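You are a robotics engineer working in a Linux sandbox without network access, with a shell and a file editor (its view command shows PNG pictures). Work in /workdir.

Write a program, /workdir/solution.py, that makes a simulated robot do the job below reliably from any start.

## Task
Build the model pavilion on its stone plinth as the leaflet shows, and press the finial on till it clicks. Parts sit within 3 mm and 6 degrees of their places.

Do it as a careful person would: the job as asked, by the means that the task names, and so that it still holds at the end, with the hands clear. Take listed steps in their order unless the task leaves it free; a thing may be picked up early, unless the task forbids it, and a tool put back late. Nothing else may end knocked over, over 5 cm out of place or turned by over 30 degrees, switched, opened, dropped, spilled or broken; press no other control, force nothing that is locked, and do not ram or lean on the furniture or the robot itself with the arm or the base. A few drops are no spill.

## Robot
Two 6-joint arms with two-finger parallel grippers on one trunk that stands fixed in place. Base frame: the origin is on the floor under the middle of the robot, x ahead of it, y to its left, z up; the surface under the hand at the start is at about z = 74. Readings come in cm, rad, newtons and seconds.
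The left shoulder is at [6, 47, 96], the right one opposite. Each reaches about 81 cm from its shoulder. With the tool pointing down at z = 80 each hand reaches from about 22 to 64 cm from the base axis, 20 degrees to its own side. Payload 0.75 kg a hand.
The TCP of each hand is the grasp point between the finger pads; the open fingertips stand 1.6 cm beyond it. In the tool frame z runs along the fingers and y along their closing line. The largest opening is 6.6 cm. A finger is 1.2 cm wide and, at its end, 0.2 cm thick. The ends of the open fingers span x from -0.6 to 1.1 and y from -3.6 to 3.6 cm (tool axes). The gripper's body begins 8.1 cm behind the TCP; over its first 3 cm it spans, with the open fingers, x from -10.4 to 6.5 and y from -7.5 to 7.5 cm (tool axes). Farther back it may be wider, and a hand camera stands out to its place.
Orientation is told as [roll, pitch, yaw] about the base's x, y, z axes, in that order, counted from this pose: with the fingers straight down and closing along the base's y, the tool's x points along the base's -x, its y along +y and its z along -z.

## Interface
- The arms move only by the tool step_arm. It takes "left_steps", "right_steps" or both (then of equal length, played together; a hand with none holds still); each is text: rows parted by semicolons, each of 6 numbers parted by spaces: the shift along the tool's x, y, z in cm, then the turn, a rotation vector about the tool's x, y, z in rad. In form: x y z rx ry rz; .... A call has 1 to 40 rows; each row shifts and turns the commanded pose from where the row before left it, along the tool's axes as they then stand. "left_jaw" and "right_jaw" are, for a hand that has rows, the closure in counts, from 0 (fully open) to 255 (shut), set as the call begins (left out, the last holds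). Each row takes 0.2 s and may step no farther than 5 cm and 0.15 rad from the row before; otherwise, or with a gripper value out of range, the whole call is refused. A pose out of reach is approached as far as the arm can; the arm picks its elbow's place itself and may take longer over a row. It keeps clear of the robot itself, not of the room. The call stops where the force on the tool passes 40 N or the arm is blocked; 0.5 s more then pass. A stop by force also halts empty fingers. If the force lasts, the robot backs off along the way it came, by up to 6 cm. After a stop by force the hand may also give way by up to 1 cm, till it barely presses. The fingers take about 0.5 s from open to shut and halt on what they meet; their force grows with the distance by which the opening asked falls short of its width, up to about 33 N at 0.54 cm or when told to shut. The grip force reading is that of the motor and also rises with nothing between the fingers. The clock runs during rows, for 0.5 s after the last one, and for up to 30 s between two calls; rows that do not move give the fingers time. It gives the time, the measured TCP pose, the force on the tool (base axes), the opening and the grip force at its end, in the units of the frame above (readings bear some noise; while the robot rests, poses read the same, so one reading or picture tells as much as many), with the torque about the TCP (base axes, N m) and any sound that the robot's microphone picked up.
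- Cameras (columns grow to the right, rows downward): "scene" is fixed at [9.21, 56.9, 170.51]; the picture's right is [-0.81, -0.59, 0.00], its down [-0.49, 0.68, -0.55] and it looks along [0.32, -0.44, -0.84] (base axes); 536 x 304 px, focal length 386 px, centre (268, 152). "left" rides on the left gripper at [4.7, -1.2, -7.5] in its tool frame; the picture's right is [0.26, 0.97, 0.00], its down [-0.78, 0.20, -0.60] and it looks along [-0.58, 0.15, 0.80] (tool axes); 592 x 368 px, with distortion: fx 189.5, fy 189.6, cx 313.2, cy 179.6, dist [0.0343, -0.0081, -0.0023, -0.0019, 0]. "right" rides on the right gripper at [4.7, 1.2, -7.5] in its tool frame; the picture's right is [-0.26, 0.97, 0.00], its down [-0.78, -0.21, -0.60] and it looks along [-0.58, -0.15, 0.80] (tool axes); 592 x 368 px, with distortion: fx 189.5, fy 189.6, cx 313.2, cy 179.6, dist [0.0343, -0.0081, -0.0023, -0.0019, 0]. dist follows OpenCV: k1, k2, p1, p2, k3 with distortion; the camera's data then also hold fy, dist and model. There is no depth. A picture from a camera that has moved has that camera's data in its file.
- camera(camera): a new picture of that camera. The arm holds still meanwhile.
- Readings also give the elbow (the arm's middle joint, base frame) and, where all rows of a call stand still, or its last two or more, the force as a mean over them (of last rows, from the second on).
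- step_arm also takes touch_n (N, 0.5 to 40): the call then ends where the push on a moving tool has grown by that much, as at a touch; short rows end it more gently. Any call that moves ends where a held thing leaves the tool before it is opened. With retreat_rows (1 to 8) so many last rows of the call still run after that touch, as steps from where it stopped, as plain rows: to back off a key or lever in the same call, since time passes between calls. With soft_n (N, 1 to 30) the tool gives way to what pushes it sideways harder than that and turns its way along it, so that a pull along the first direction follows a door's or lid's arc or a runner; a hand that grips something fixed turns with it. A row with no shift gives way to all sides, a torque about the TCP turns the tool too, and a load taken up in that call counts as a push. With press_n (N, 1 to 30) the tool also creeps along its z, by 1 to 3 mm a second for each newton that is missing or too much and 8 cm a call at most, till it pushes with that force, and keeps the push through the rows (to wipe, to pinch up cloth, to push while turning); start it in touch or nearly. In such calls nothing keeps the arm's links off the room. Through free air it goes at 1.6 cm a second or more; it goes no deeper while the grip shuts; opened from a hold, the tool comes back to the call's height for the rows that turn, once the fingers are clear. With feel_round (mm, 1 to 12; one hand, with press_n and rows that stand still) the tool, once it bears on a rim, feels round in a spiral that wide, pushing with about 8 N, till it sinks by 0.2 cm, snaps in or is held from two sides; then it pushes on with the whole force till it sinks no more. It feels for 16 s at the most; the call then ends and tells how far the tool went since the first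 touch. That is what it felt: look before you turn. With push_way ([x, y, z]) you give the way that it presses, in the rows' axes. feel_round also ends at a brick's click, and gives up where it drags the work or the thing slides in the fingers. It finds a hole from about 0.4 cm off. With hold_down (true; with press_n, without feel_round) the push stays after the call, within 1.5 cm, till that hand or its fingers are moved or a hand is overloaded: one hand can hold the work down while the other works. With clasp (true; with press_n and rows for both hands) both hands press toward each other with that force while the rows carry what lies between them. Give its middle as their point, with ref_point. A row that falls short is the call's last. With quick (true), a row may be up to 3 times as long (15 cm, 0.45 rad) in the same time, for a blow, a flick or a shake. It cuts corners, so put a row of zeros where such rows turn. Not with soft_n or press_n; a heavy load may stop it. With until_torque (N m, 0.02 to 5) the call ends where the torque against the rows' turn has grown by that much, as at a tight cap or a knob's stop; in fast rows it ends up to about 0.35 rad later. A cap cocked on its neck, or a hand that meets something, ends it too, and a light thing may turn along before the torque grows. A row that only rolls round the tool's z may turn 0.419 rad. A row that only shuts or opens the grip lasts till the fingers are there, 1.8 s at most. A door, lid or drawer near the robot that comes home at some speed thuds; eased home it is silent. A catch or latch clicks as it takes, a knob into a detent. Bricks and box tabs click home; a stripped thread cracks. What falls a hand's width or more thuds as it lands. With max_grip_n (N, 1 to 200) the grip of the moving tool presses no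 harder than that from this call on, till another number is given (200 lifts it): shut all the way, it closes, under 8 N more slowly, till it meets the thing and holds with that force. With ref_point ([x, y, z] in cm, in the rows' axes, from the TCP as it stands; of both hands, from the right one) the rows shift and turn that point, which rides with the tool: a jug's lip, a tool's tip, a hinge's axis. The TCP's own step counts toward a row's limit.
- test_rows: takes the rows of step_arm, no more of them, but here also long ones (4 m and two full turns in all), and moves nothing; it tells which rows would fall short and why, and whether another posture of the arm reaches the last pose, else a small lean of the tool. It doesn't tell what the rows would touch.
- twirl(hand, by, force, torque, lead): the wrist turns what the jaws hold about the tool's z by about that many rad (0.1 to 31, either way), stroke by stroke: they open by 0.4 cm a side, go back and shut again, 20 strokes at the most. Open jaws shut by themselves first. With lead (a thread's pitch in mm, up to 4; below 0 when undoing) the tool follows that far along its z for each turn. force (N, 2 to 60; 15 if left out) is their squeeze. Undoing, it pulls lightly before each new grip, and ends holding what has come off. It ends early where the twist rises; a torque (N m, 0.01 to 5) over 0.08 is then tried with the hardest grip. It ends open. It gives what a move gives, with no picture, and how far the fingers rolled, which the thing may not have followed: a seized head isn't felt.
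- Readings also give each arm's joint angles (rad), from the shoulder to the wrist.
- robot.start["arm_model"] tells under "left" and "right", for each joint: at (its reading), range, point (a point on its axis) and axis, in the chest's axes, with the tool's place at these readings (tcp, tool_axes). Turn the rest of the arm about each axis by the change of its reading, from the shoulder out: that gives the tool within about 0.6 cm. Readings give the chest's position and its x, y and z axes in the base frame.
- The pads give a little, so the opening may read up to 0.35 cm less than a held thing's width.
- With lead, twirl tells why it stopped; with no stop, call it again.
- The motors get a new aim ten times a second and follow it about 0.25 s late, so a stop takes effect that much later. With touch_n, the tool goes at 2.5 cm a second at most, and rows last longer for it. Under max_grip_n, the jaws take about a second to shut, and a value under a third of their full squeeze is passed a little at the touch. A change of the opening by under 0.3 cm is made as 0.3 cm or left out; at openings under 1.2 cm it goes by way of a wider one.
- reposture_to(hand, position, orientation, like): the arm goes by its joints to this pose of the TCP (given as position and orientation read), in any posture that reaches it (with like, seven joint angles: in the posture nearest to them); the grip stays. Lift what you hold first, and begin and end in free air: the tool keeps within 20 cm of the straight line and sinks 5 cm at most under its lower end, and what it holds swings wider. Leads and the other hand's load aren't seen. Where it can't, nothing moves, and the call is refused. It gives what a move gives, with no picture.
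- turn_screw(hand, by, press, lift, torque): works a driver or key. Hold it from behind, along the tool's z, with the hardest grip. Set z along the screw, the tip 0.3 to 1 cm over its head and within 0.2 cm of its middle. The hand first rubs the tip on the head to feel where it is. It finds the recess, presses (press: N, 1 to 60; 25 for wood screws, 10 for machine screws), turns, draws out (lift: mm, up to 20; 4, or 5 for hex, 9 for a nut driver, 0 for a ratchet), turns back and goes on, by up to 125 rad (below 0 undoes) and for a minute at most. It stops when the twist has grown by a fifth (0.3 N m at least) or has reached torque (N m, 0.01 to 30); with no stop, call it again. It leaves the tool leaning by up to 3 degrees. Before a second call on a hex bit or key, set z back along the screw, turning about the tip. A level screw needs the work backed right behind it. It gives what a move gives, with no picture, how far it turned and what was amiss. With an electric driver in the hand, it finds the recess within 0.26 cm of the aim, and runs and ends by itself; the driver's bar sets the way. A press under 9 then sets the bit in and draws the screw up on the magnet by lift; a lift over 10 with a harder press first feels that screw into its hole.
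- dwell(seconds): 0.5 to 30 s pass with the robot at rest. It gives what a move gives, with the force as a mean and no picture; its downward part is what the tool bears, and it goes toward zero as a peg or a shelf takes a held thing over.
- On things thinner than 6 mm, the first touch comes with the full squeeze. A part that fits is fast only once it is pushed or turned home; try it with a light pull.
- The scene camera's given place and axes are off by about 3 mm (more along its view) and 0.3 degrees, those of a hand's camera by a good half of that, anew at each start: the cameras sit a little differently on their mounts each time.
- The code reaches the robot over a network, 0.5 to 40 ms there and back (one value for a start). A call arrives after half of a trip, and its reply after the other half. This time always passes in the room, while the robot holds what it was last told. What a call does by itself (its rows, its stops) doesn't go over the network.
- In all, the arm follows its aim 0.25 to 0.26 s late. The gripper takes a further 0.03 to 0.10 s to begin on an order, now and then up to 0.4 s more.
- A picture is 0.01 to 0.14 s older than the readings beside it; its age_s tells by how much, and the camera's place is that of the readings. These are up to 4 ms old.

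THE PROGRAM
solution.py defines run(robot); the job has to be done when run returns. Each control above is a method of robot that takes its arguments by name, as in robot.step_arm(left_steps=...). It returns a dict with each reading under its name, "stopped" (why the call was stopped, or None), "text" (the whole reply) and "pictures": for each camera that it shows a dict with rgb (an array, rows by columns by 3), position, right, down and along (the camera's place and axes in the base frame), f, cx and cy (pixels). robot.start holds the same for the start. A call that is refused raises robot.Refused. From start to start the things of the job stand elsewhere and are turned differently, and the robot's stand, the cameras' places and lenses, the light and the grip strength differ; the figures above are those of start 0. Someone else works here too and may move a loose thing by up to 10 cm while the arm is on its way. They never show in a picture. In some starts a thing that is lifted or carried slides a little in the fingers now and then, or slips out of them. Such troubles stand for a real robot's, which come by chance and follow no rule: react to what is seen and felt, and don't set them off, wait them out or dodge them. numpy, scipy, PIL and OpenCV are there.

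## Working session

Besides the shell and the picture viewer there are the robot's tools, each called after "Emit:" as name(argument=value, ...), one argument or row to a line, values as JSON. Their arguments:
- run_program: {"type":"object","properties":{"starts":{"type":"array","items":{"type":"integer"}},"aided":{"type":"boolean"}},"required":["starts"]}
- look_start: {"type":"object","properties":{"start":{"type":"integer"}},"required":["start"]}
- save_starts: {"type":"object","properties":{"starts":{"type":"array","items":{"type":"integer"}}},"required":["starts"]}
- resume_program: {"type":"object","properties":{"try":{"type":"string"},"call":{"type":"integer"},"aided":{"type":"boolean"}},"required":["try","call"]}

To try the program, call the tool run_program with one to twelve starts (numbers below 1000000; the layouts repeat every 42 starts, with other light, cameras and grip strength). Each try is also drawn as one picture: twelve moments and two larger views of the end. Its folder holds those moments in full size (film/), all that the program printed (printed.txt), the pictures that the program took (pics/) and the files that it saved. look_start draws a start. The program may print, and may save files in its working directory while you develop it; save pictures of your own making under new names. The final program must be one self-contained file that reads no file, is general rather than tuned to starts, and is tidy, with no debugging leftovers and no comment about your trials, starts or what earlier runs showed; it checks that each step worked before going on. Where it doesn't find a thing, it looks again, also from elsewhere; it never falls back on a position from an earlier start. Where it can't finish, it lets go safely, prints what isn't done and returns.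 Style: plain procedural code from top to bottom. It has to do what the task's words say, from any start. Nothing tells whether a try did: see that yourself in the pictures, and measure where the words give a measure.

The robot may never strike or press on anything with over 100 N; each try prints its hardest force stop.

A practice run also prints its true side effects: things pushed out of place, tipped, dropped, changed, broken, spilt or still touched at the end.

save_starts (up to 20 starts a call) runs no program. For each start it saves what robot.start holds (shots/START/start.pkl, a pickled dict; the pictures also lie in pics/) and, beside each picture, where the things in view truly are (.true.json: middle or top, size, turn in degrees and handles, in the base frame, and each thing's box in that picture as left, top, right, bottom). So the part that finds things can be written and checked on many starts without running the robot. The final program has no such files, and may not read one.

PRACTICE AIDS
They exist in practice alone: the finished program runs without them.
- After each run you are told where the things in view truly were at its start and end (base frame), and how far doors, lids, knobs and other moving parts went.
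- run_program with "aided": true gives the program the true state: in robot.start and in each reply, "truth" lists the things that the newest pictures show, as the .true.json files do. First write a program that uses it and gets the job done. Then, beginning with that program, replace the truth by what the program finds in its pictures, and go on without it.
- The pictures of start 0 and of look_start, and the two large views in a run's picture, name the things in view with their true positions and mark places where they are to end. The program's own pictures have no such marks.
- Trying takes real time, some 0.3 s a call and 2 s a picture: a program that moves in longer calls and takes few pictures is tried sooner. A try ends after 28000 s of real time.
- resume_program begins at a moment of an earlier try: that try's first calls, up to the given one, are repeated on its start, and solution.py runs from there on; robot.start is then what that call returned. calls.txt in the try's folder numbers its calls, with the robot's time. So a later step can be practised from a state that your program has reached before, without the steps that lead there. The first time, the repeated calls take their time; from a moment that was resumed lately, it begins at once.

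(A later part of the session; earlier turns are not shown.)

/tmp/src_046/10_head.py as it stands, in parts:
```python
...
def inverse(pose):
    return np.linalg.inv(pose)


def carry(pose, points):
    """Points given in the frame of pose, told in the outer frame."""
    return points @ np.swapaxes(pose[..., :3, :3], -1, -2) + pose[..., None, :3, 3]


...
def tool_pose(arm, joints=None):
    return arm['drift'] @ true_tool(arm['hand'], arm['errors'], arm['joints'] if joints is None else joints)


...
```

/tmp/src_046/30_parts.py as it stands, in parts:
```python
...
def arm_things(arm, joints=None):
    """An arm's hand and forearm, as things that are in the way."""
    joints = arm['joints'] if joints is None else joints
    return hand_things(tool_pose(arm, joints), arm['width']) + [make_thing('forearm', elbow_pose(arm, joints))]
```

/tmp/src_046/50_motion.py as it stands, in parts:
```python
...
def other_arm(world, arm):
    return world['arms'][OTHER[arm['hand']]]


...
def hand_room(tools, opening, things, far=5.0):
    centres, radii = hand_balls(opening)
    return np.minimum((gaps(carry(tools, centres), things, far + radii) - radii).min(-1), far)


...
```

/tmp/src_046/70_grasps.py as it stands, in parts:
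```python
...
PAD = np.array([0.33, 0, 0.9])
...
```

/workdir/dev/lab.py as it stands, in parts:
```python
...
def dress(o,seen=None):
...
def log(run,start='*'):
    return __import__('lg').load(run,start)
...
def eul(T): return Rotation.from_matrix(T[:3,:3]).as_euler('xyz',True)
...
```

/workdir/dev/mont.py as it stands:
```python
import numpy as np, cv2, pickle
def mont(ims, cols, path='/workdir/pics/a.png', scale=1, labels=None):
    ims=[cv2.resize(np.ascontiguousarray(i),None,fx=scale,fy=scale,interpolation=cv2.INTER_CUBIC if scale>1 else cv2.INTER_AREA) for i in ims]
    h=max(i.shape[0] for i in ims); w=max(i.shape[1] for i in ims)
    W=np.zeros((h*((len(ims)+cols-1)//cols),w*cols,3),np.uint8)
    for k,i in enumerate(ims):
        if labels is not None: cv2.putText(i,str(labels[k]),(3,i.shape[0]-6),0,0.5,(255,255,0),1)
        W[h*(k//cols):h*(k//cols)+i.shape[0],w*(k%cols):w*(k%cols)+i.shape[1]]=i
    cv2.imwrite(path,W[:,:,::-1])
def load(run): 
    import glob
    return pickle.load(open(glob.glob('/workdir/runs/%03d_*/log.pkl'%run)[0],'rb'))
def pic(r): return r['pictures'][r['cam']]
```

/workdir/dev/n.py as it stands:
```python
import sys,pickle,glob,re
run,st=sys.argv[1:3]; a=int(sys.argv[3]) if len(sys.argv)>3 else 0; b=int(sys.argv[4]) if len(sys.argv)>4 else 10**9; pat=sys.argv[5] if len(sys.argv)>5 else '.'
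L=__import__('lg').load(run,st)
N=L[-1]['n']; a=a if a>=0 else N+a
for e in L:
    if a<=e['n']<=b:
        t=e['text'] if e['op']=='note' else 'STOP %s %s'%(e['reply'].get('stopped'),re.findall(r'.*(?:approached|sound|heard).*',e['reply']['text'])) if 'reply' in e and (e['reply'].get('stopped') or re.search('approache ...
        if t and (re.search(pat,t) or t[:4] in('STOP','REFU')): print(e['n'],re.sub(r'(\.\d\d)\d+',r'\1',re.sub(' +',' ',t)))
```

```bash
cd /workdir/dev && for r in 034 035 036 037 041 042 045; do python3 s.py $r; done | grep -o "be[0-9]*:[^ ]*nn[^ ]*" | tr '\n' ' '; echo; python3 n.py 046 162 650 706 | grep " lower \[" | head -32 | cut -c1-100; python3 n.py 046 162 768 900 | grep -E "measure|grip|pick_up|insert|move_on|find_in|close_on" | cut -c1-150; python3 n.py 046 136 639 864 | grep -E "measure|find_in|seek|rake|plan_for|pick_up" | cut -c1-170;  python3 n.py 046 136 1155 1300 | grep -E "measure|find_in|seek|rake|plan_for|pick_up" | cut -c1-170
```

```text
be622:phwvv.nn be892:phwv.nnn be914:pwvv.nn be861:p!kphwv.nnnnnnpwvv.n be688:phwvv.nnnnnnpwvv.n be820:phwv.nn be914:Lkphwvv.nnn be578:pw^wvv.nnn 
651  lower [ 0.20 0.61 -8.84 -4.38 -2.73 3.98] False 0
652  lower [-1.34 -0.16 -8.49 -7.99 2.49 7.26] False 0.
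653  lower [ 0.78 0.00 -8.77 -13.09 -1.16 4.31] False 0.
654  lower [ 0.39 -0.21 -8.77 -13.10 -1.16 4.31] True 0.
655  lower [-1.52 1.98 -8.07 -1.56 9.05 4.47] False 0
656  lower [ 0.17 -0.02 -9.02 -13.01 -0.17 2.31] True 0.
657  lower [-1.42 1.16 -9.11 -3.88 4.22 2.01] False 1.
658  lower [ 0.25 -0.01 -8.93 -8.40 -4.47 1.22] True 1.
659  lower [ 0.27 -0.01 -7.28 -9.43 -5.43 1.08] True 0
660  lower [-0.66 0.45 -7.04 -6.47 -4.62 3.63] True 1
661  lower [-1.51 1.13 -6.75 -4.36 -2.76 2.01] False 2
662  lower [ -0.47 1.22 -8.71 -13.61 -8.11 2.25] True 2.
663  lower [ -1.06 2.02 -8.63 -10.39 -4.32 2.82] False 3.
664  lower [ 0.71 0.39 -8.05 -17.91 -12.81 4.54] False 0
665  lower [ 0.73 -0.11 -8.14 -18.89 -12.75 4.36] False 0.
666  lower [ -0.38 -1.37 -8.29 -19.01 -13.75 4.35] True 0.
667  lower [ -0.62 -1.39 -7.56 -13.73 -9.13 4.30] False 0
668  lower [ 0.56 -2.37 -8.04 -17.92 -12.85 3.57 ] False 0.
669  lower [ 0.91 -0.00 -8.07 -11.70 -9.25 2.66] False 0.
670  lower [ 0.16 0.18 -8.03 -8.57 -6.47 3.23 ] True 0.
671  lower [-1.10 0.64 -6.75 -6.35 -2.63 5.65 ] True 0
672  lower [-1.59 1.94 -6.11 -4.14 0.21 4.05] False 0
673  lower [ 0.65 0.76 -7.56 -16.57 -8.93 1.75] True 0.
674  lower [-0.16 0.36 -6.93 -9.38 -4.43 3.08] True 0
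675  lower [-0.95 1.18 -6.51 -2.19 0.08 4.43] True 0
676  lower [-1.34 0.52 -6.52 -1.08 2. 3.65 ] False 1
677  lower [-0.62 -1.13 -7.09 -6.29 -1.65 5.67] True 1.
678  lower [-0.88 -0.71 -6.61 -1.11 1.98 6.66] True 0
682  lower [ 0.28 0.82 -7.23 7.67 -3.70 -0.08] True 0
683  lower [-4.48 -1.02 -6.73 16.81 2.72 -1.18] False 0
684  lower [-2.90 -2.90 -7.33 9.54 -3.83 -2.69] False 0.
685  lower [-0.39 -2.88 -7.77 8.52 -4.77 -0.89] False 0.
768 measure[766] -> [0.93 0.65 0.88] 1.4s
773 measure[772] -> [0.97 1. ] 0.1s
777 close_on[773] left beam@[46.5 14.5 75.4] -> True 0.0s
779 pick_up[768] plan(1.61 left beam@[46.6 14.5 78.3]) -> True 0.1s
779  move_on [1.27 7.66 inf]
782 measure[781] -> [0.8 1. ] 0.1s
782  grip [-0.02 0.15 0.91 -2.91 -3.00 7.50]
788 measure[786] -> [0.67 0.85 0.91] 0.7s
788  insert 2 False -5.5 [ 1.08 -15.58 -18.58 6.51 -9.47 4.33]
794 measure[792] -> [0.67 0.88 0.86] 0.8s
794  insert 2 False -5.5 [ 0.62 -0.90 -19.37 9.87 -84.77 -15.22]
797 measure[795] -> [0.72 0.93 0.86] 0.8s
797  insert 2 False -5.5 [ 1.25 -1.62 -16.51 -14.08 -51.27 -12.91]
800 measure[798] -> [0.69 0.92 0.87] 0.8s
800  insert 2 False -5.5 [ 1.09 -2.55 -16.84 -3.24 -48.32 -7.27 ]
805 measure[803] -> [0.79 0.86 0.84] 0.8s
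805  insert 2 False -5.5 [ 2.23 -1.93 -16.25 -7.46 -50.05 1.28]
812 measure[810] -> [0.82 0.9 0.86] 0.7s
812  insert 2 False -5.5 [ 0.45 -0.41 -20.90 7.27 -115.81 -8.43]
820 measure[818] -> [0.77 0.8 0.86] 0.7s
820  insert 2 False -5.5 [ 1.65 -3.03 -15.31 -22.28 -42.51 1.88]
823 measure[821] -> [0.63 0.71 0.88] 1.1s
823  insert 2 False -5.5 [ -2.61 -0.35 -20.22 -6.36 -100.37 -10.37]
826 measure[824] -> [0.46 0.57 0.87] 2.5s
826  insert 2 False -5.5 [ 2.40 1.29 -20.56 18.43 -94.89 1.45]
830 measure[828] -> [0.54 0.79 0.86] 1.8s
830  insert 2 False -5.5 [ 0.85 -0.05 -14.04 4.98 -52.90 7.77]
833 measure[831] -> [0.71 0.77 0.87] 0.7s
833  insert 2 False -5.5 [ -5.54 -1.06 -23.81 -13.58 -122.77 9.21]
842 measure[840] -> [0.34 0.54 0.91] 3.7s
842  insert 2 False -5.5 [ -0.33 -1.15 -32.65 -1.27 -194.54 32.23]
848 measure[846] -> [0.57 0.61 0.79] 1.5s
848  insert 2 False -5.5 [ 4.22 1.37 -56.78 -2.51 -364.57 11.32]
851 measure[849] -> [0.56 1. 0.59] 1.3s
851  insert 2 False 5.5 [ 18.64 -2.19 -37.28 -10.39 -333.75 -41.41]
854 measure[852] -> [0.88 1. 0.62] 0.9s
854  insert 2 False 5.5 [ 16.89 -1.81 -33.96 -15.41 -378.94 -33.12]
857 measure[855] -> [0.87 1. 0.64] 0.7s
857  insert 2 False 5.5 [ 15.17 -0.33 -36.59 -19.98 -374.17 -21.01]
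860 measure[858] -> [0.66 0.45 0.64] 2.1s
860  insert 2 False 5.5 [ 15.45 -0.11 -36.75 -22.57 -372.35 -18.84]
863 measure[861] -> [0.59 0.5 0.57] 1.9s
863  insert 2 False 5.5 [ 16.88 -1.33 -34.18 -14.29 -385.23 -36.14]
864 insert[786] left beam@ -> False 23.8s
868  move_on [ inf 3.97 inf]
873 measure[872] -> [0.08 1. ] 0.4s
873  grip [0. 0. 0. 0. 0. 0.]
877 measure[875] -> [0.1 1. 1. ] 0.7s
877  move_on [ inf 4.67 inf]
882 measure[881] -> [0.14 1. ] 0.4s
882  grip [0. 0. 0. 0. 0. 0.]
886 measure[884] -> [0.09 1. 1. ] 0.7s
886  move_on [ inf 4.98 inf]
891 measure[890] -> [0.08 1. ] 0.3s
891  grip [0. 0. 0. 0. 0. 0.]
895 measure[893] -> [0.07 1. 1. ] 0.5s
895  move_on [ inf 5.84 inf]
900 measure[899] -> [0.02 1. ] 0.3s
900  grip [0. 0. 0. 0. 0. 0.]
639 measure[637] -> [0.76 0.94 0.84] 0.6s
639 plan_for[639] [3] 0.00 -> plan(inf left beam@[67.8 13. 74. ]) 0.4s
639  rake 19.72 27.10 [-5.88 0.26 2.11] [-4.56 2.04 0. ] 1.6 [ 0.46 -0.61 -0.64]
644 measure[643] -> [0.46 1. ] 0.2s
644 rake[639] beam@[67.8 13. 74. ] -> True 1.5s
666 find_in[666] [6] beam@[67.8 13. 74. ] [18] 18 -> (beam@[67.9 13. 74. ] 0.87) 1.2s
678 find_in[678] [8] beam@[67.9 13. 74. ] [18] 12 -> (beam@[67.9 12.9 74. ] 0.79) 1.2s
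678 seek[644] beam@[67.9 12.9 74. ] -> True 3.1s
678 plan_for[678] [3] 0.20 -> plan(inf left beam@[67.9 12.9 74. ]) 0.4s
678  rake 19.67 27.1 [-5.88 0.26 2.12] [-3.19 1.43 0. ] 1.6 [ 0.46 -0.61 -0.64]
681 measure[680] -> [0.44 1. ] 0.3s
691 rake[678] beam@[67.9 12.9 74. ] -> True 1.5s
714 find_in[714] [6] beam@[67.9 12.9 74. ] [18] 18 -> (beam@[65.5 14.7 74. ] 0.93) 1.5s
726 find_in[726] [8] beam@[65.5 14.7 74. ] [18] 12 -> (beam@[65.5 14.7 74. ] 0.93) 1.2s
726 seek[691] beam@[65.5 14.7 74. ] -> True 3.4s
726 plan_for[726] [3] 0.40 -> plan(inf left beam@[65.5 14.7 74. ]) 0.4s
726  rake 18.62 26.25 [-5.89 0.39 2.12] [-1.83 0.79 0. ] 1.6 [ 0.37 -0.56 -0.73]
729 measure[728] -> [0.4 1. ] 0.3s
729 rake[726] beam@[65.5 14.7 74. ] -> True 1.6s
751 find_in[751] [6] beam@[65.5 14.7 74. ] [18] 18 -> (beam@[65.5 14.8 74. ] 0.89) 1.2s
764 find_in[764] [8] beam@[65.5 14.8 74. ] [18] 12 -> (beam@[65.5 14.7 74. ] 0.88) 1.2s
764 seek[729] beam@[65.5 14.7 74. ] -> True 3.1s
764 plan_for[764] [3] 0.60 -> plan(inf left beam@[65.5 14.7 74. ]) 0.4s
764  rake 18.85 26.25 [-5.89 0.38 2.15] [-1.83 0.79 0. ] 1.6 [ 0.37 -0.56 -0.73]
767 measure[766] -> [0.44 1. ] 0.2s
775 rake[764] beam@[65.5 14.7 74. ] -> True 1.7s
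796 find_in[796] [6] beam@[65.5 14.7 74. ] [18] 18 -> (beam@[63.1 17.3 74. ] 0.89) 1.5s
808 find_in[808] [8] beam@[63.1 17.3 74. ] [18] 12 -> (beam@[63.1 17.3 74. ] 0.89) 1.1s
808 seek[775] beam@[63.1 17.3 74. ] -> True 3.2s
808 plan_for[808] [3] 0.80 -> plan(11.99 left beam@[63.1 17.3 74. ]) 0.4s
812 measure[811] -> [0.77 1. ] 0.1s
819 pick_up[808] plan(11.99 left beam@[63. 17.4 76.2]) -> True 0.1s
822 measure[821] -> [0.63 1. ] 0.1s
826 measure[824] -> [0.76 1. 1. ] 0.1s
838 measure[837] -> [0.76 1. ] 0.1s
844 measure[842] -> [0.64 0.71 0.86] 1.2s
859 measure[857] -> [0.7 0.75 0.82] 0.8s
864 measure[862] -> [0.86 0.76 0.83] 0.8s
864 plan_for[864] [2] 0.00 -> plan(2.54 left beam@[52.6 25.7 75.4]) 0.1s
1155 plan_for[1155] [1] 0.00 -> plan(0.15 right lantern@[ 65.5 -46.8 74. ]) 0.1s
1158 measure[1157] -> [0. 1.] 0.2s
1158 pick_up[1155] plan(0.15 right lantern@[ 65.5 -46.8 74. ]) -> False 0.3s
1167 find_in[1167] [3] lantern@[ 65.5 -46.8 74. ] [18] 18 -> (lantern@[ 75.2 -47.2 73.8] 0.69) 2.1s
1178 find_in[1178] [6] lantern@[ 75.2 -47.2 73.8] [18] 12 -> (lantern@[ 75.1 -47.1 73.9] 0.78) 1.1s
1178 seek[1158] lantern@[ 75.1 -47.1 73.9] -> True 3.6s
1178 plan_for[1178] [1] 0.20 -> plan(inf left lantern@[ 75.1 -47.1 73.9]) 0.3s
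1178 rake[1178] lantern@[ 75.1 -47.1 73.9] -> False 0.6s
1211 find_in[1211] [3] lantern@[ 75.1 -47.1 73.9] [18] 18 -> (lantern@[ 75.2 -47.1 73.9] 0.75) 1.0s
1222 find_in[1222] [6] lantern@[ 75.2 -47.1 73.9] [18] 12 -> (lantern@[ 75.1 -47.1 73.9] 0.75) 1.4s
1222 seek[1201] lantern@[ 75.1 -47.1 73.9] -> True 2.8s
1222 plan_for[1222] [1] 1.00 -> plan(inf left lantern@[ 75.1 -47.1 73.9]) 0.2s
1222 rake[1222] lantern@[ 75.1 -47.1 73.9] -> False 0.6s
1258 find_in[1258] [3] lantern@[ 75.1 -47.1 73.9] [18] 18 -> (lantern@[ 75.1 -47.1 74. ] 0.69) 3.4s
1269 find_in[1269] [6] lantern@[ 75.1 -47.1 74. ] [18] 12 -> (lantern@[ 75.1 -47.1 74. ] 0.76) 1.2s
1269 seek[1246] lantern@[ 75.1 -47.1 74. ] -> True 5.0s
1269 plan_for[1269] [1] 2.00 -> plan(11.38 right lantern@[ 75.1 -47.1 74. ]) 0.2s
1273 measure[1272] -> [0.92 1. ] 0.1s
1280 pick_up[1269] plan(11.38 right lantern@[ 75. -47.3 76.9]) -> True 0.1s
1283 measure[1282] -> [0.31 1. ] 0.4s
1290 measure[1288] -> [0.45 0.66 0.84] 5.8s
```

```bash
cd /workdir/dev && python3 n.py 046 162 779 835 | grep -v trial | grep -v "height\|measure" | cut -c1-130; python3 show.py 046:162 beam big full post 787 788 793 794 811 812
```

```text
779 glide[778] left -> True 0.0s
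779 pick_up[768] plan(1.61 left beam@[46.6 14.5 78.3]) -> True 0.1s
779  move_on [1.27 7.66 inf]
781 travel[779] left [-1.12 0.76 1.03 -0.61 0.65 0.83] -> True 0.1s
782  grip [-0.02 0.15 0.91 -2.91 -3.00 7.50]
783 glide[782] left 0.90 -> True 0.0s
784 glide[783] left 0.30 -> True 0.0s
784 approach[779] left beam@ -> True 0.1s
786 travel[784] right [0.25 0.19 2.63 1.74 1.41 1.5 ] 6.60 -> True 0.0s
786 watch[784] left ([1] .) beam@ -> True 2.1s
788  insert 2 False -5.5 [ 1.08 -15.58 -18.58 6.51 -9.47 4.33]
792 glide[788] left 0.30 -> True 0.0s
792 line_up[788] left beam@ -> True 0.0s
794  insert 2 False -5.5 [ 0.62 -0.90 -19.37 9.87 -84.77 -15.22]
795 glide[794] left 0.30 -> True 0.0s
795 line_up[794] left beam@ -> True 0.0s
797  insert 2 False -5.5 [ 1.25 -1.62 -16.51 -14.08 -51.27 -12.91]
798 glide[797] left 0.30 -> True 0.0s
798 line_up[797] left beam@ -> True 0.0s
800  insert 2 False -5.5 [ 1.09 -2.55 -16.84 -3.24 -48.32 -7.27 ]
803 glide[800] left 0.30 -> True 0.0s
803 line_up[800] left beam@ -> True 0.0s
805  insert 2 False -5.5 [ 2.23 -1.93 -16.25 -7.46 -50.05 1.28]
810 glide[805] left 0.30 -> True 0.0s
810 line_up[805] left beam@ -> True 0.0s
812  insert 2 False -5.5 [ 0.45 -0.41 -20.90 7.27 -115.81 -8.43]
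818 glide[812] left 0.30 -> True 0.0s
818 line_up[812] left beam@ -> True 0.0s
820  insert 2 False -5.5 [ 1.65 -3.03 -15.31 -22.28 -42.51 1.88]
821 glide[820] left 0.30 -> True 0.0s
821 line_up[820] left beam@ -> True 0.0s
823  insert 2 False -5.5 [ -2.61 -0.35 -20.22 -6.36 -100.37 -10.37]
824 glide[823] left 0.30 -> True 0.0s
824 line_up[823] left beam@ -> True 0.0s
826  insert 2 False -5.5 [ 2.40 1.29 -20.56 18.43 -94.89 1.45]
828 glide[826] left 0.30 -> True 0.0s
828 line_up[826] left beam@ -> True 0.0s
830  insert 2 False -5.5 [ 0.85 -0.05 -14.04 4.98 -52.90 7.77]
831 glide[830] left 0.30 -> True 0.0s
831 line_up[830] left beam@ -> True 0.0s
833  insert 2 False -5.5 [ -5.54 -1.06 -23.81 -13.58 -122.77 9.21]
```

View /workdir/pics/a.png

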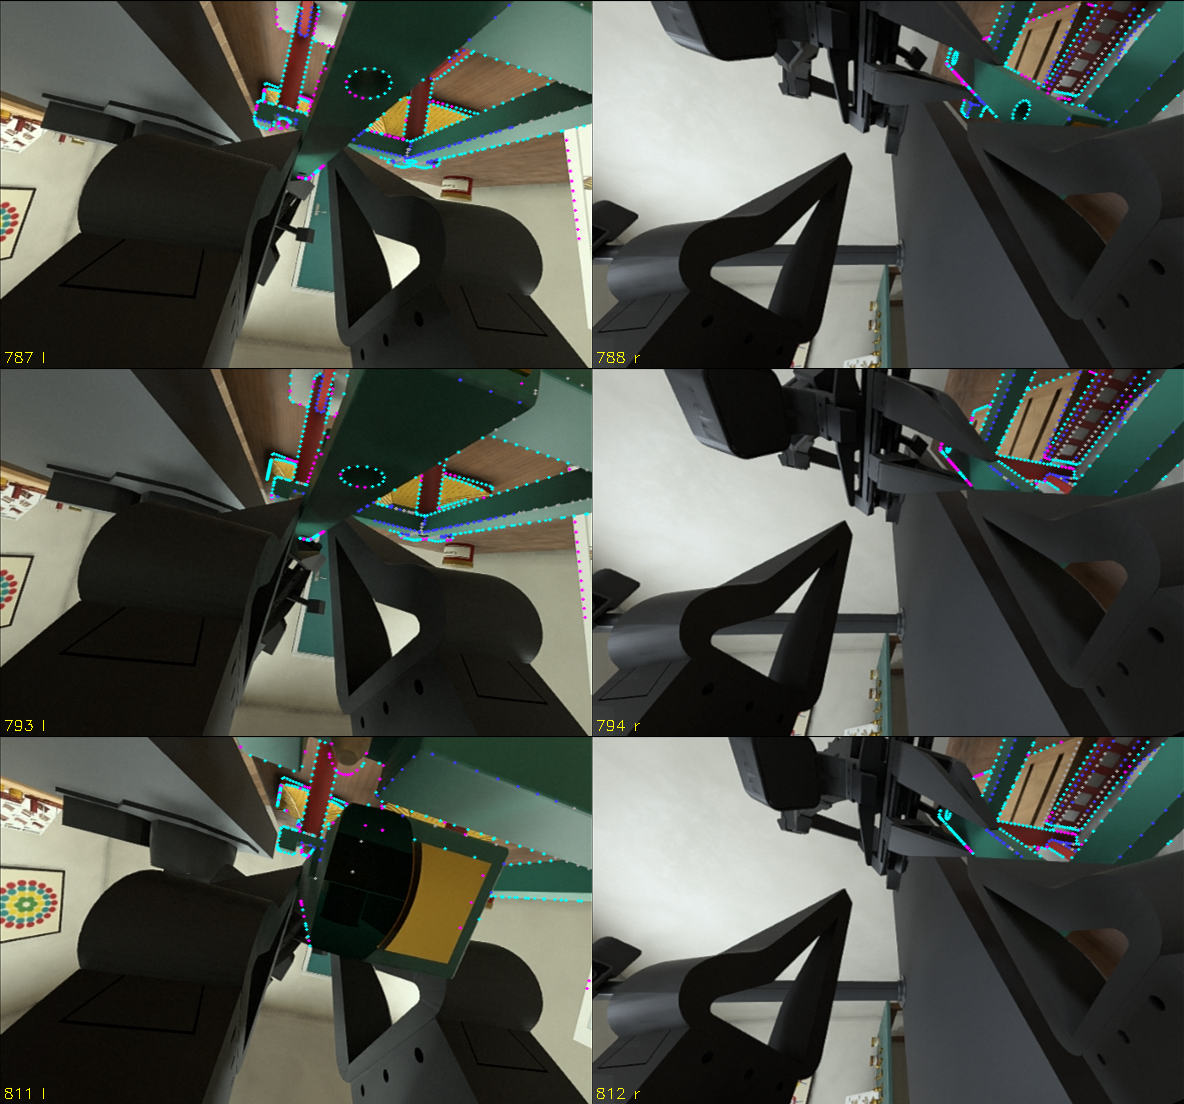

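```bash
cd /workdir/dev && cat > /tmp/q.py <<'E'
exec(open('lab.py').read())
np.set_printoptions(precision=2)
L=log('046',162)
for e in L:
    if 779<=e['n']<=835:
        if e['op']=='step_arm' and 'left_steps' in e['kw']:
            r=e['reply']; print(e['n'],np.array(r['left_position']),(np.array(r['left_orientation'])*1000).round(),np.array(r['left_ft_force']),r['left_width'],r['left_grasp_force'],len(e['kw']['left_steps'].split(';')),np.array(r['left_joint angles'])[[0,1,3]]*1000,re.findall('heard.*',r['text']))
        if e['op']=='fit':
            a=e['world']['arms']['left']; g=inverse(a['grip']); print('    grip',carry(g,PAD[None])[0],eul(g))
E
python3 /tmp/q.py
```

```text
779 [47.15 14.62 78.58] [    7.  -778. -1594.] [ 5.  -2.1 -5.8] 1.51 33.5 6 [ 419.  728. 1646.] []
781 [ 28.99 -16.78  93.7 ] [   -2.  -847. -1595.] [ 0.5 -1.   2.7] 1.51 32.9 19 [1124.  756. 1042.] []
    grip [0.04 0.02 0.31] [  0.44 -45.12 179.44]
783 [ 28.9  -17.02  91.58] [  -12.  -853. -1591.] [0.7 0.2 1.8] 1.51 33.2 5 [1124.  789. 1059.] []
784 [ 29.09 -17.02  90.  ] [   -7.  -851. -1587.] [ 0.9 -0.3  3.6] 1.51 32.7 4 [1124.  808. 1077.] []
    grip [0.09 0.   0.35] [  0.02 -45.22 179.99]
789 [ 27.49 -16.93  88.8 ] [   -9.  -852. -1581.] [ 5.2 -9.4 -2.9] 1.51 33.2 4 [1150.  794. 1145.] []
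790 [ 27.47 -16.86  88.88] [   -7.  -848. -1585.] [ 0.9 -1.6 -5.8] 1.51 33.0 3 [1152.  792. 1147.] []
791 [ 27.52 -16.86  88.94] [    3.  -848. -1597.] [ 1.5 -3.2 -6.4] 1.51 33.4 2 [1150.  791. 1147.] []
792 [ 27.66 -16.93  89.52] [    3.  -860. -1586.] [ 3.3 -4.3 -6.7] 1.51 33.2 2 [1150.  784. 1147.] []
    grip [ 0.06 -0.01  0.36] [  -0.75  -50.13 -179.33]
795 [ 27.8  -16.73  89.25] [   21.  -941. -1604.] [  5.8 -11.4  -6.2] 1.51 33.0 3 [1140.  766. 1232.] []
    grip [0.06 0.   0.4 ] [   0.39  -53.28 -179.74]
798 [ 27.91 -16.61  89.16] [    7.  -986. -1604.] [ 4.2 -7.7 -5.9] 1.51 33.0 3 [1127.  766. 1264.] []
    grip [ 0.04 -0.    0.44] [  -0.17  -56.11 -179.17]
801 [ 27.94 -16.5   88.99] [   -5. -1030. -1592.] [  6.  -10.6  -6.9] 1.51 32.7 2 [1121.  766. 1297.] []
802 [ 27.95 -16.51  88.98] [    0. -1030. -1599.] [ 4.7 -5.8 -6.6] 1.51 32.8 2 [1121.  766. 1297.] []
803 [ 27.8  -16.47  88.99] [  -14. -1023. -1590.] [ 4.  -4.7 -7.5] 1.51 33.0 2 [1122.  764. 1297.] []
    grip [0.01 0.01 0.39] [  1.69 -58.56 179.17]
806 [ 27.8  -16.54  89.22] [  -21. -1075. -1585.] [ 2.  -0.2  0.7] 1.51 32.8 3 [1117.  764. 1323.] []
807 [ 26.55 -16.86  88.99] [  -49. -1064. -1571.] [-3.1  6.4  1.4] 1.51 33.1 2 [1136.  764. 1323.] []
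808 [ 27.26 -16.65  89.13] [  -28. -1070. -1587.] [-0.9  2.5  2.1] 1.51 33.4 3 [1124.  764. 1323.] []
809 [ 27.3  -16.65  89.12] [  -30. -1072. -1580.] [-1.   3.1  0.5] 1.51 32.8 2 [1124.  766. 1323.] []
810 [ 27.72 -16.57  88.99] [  -38. -1072. -1566.] [-3.6  7.   2.6] 1.51 32.7 2 [1119.  768. 1321.] []
    grip [0.01 0.01 0.4 ] [  0.81 -65.5  179.97]
813 [ 27.87 -16.21  88.38] [  -40. -1171. -1562.] [-0.6 -1.3  1.4] 1.51 33.1 4 [1107.  782. 1388.] []
814 [ 27.87 -16.18  88.46] [  -44. -1176. -1565.] [ 1.6 -3.5 -5.2] 1.51 32.4 2 [1103.  782. 1388.] []
815 [ 27.87 -16.19  88.46] [  -42. -1176. -1565.] [ 2.8  0.6 -4.3] 1.51 32.8 2 [1103.  784. 1388.] []
816 [ 27.84 -16.2   88.51] [  -46. -1173. -1569.] [ 0.1  6.7 -4.2] 1.51 33.3 2 [1101.  784. 1382.] []
817 [ 27.87 -16.23  88.58] [  -37. -1176. -1577.] [ 4.4 -1.7 -5.5] 1.51 33.3 2 [1101.  784. 1382.] []
818 [ 27.86 -16.27  88.59] [  -23. -1178. -1588.] [ 6.6 -3.6 -4.7] 1.51 32.8 2 [1103.  784. 1382.] []
    grip [0.   0.01 0.4 ] [  3.5  -67.89 177.71]
821 [ 27.58 -16.46  88.66] [  -93. -1218. -1522.] [2.5 0.3 1.2] 1.51 33.3 2 [1105.  792. 1393.] []
    grip [-0.15  0.02  0.46] [  5.07 -74.16 176.23]
824 [ 27.29 -16.12  88.58] [ -175. -1311. -1456.] [ 2.7 -0.1  0.6] 1.51 33.4 4 [1096.  812. 1433.] []
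    grip [0.06 0.08 0.43] [  2.55 -79.02 178.6 ]
827 [ 27.36 -16.21  88.01] [ -155. -1403. -1478.] [2.  1.1 0.4] 1.51 33.0 3 [1091.  857. 1435.] []
828 [ 27.34 -16.22  88.05] [ -192. -1400. -1440.] [  5.1  -4.5 -10.6] 1.51 33.2 2 [1093.  855. 1436.] []
    grip [0.04 0.03 0.37] [  3.38 -81.88 177.03]
831 [ 27.29 -16.33  88.4 ] [ -169. -1454. -1452.] [3.  0.1 0. ] 1.51 33.3 3 [1096.  867. 1442.] []
    grip [-0.51  0.14  0.56] [ 36.05 -88.76 143.7 ]
834 [ 27.02 -15.94  88.81] [-2384. -1533.   757.] [ 2.1 -2.2  3.4] 1.51 33.7 4 [1096.  911. 1454.] []
835 [ 27.04 -15.9   88.81] [-2451. -1530.   827.] [ 2.9 -4.7  6.4] 1.51 33.3 3 [1096.  911. 1457.] []
```

```bash
cd /workdir/dev && cat > wg.py <<'E'
"""least gap between held part / worker hand and the watcher's hand"""
exec(open('lab.py').read())
R=[]
for run in sys.argv[1:]:
  for d in sorted(glob.glob('/workdir/runs/%s_start*'%run)):
    st=int(d.split('start')[-1]); L=log(run,st)
    for i,e in enumerate(L):
        if e['op']!='fit': continue
        if not any('insert' in x.get('text','') for x in L[i+1:i+5]): continue
        w=dress(e['world'])
        for a in w['arms'].values():
            if a['held']:
                b=other_arm(w,a); R.append((float(hand_room(tool_pose(b),b['width'],[a['held']])),float(hand_room(tool_pose(b),b['width'],arm_things(a))),a['held']['kind'],run,st,e['n']))
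print(len(R))
for r in sorted(R)[:40]: print('%.2f %.2f %s %s:%d:%d'%r,end=' | ')
E
python3 wg.py 041 042 045 046
```

```text
2741
-0.14 3.03 beam 046:162:851 | -0.13 2.78 beam 046:162:833 | -0.06 3.32 beam 046:162:788 | 0.04 2.94 beam 046:162:823 | 0.06 3.23 beam 046:162:842 | 0.07 3.43 beam 046:162:794 | 0.08 3.54 beam 046:162:800 | 0.08 3.54 beam 046:162:797 | 0.13 3.30 beam 046:162:820 | 0.13 2.92 beam 046:162:854 | 0.13 3.53 beam 046:162:805 | 0.14 2.96 beam 046:162:857 | 0.14 2.54 beam 046:162:863 | 0.15 2.75 beam 046:162:826 | 0.15 2.46 beam 046:162:860 | 0.19 2.81 beam 046:162:830 | 0.34 3.33 beam 046:162:812 | 0.39 3.89 beam 046:162:848 | 0.81 3.03 beam 042:100:892 | 1.04 3.22 column 041:105:616 | 1.27 2.85 beam 046:149:814 | 1.32 4.12 column 045:140:416 | 1.32 4.31 beam 045:148:909 | 1.35 2.74 beam 045:141:857 | 1.40 4.41 column 045:140:438 | 1.46 4.68 column 045:140:433 | 1.46 2.10 beam 046:149:817 | 1.54 5.00 beam 045:155:614 | 1.55 2.47 beam 046:149:850 | 1.61 4.13 column 041:105:642 | 1.65 1.87 beam 045:140:736 | 1.71 2.52 beam 041:85:645 | 1.73 2.26 beam 046:149:839 | 1.75 2.17 railing 041:110:269 | 1.77 3.67 finial 041:102:1220 | 1.83 5.00 beam 041:94:607 | 1.85 3.06 column 045:155:498 | 1.87 2.42 table 041:105:148 | 1.87 2.14 beam 046:149:847 | 1.96 5.00 beam 046:135:680 | 
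```

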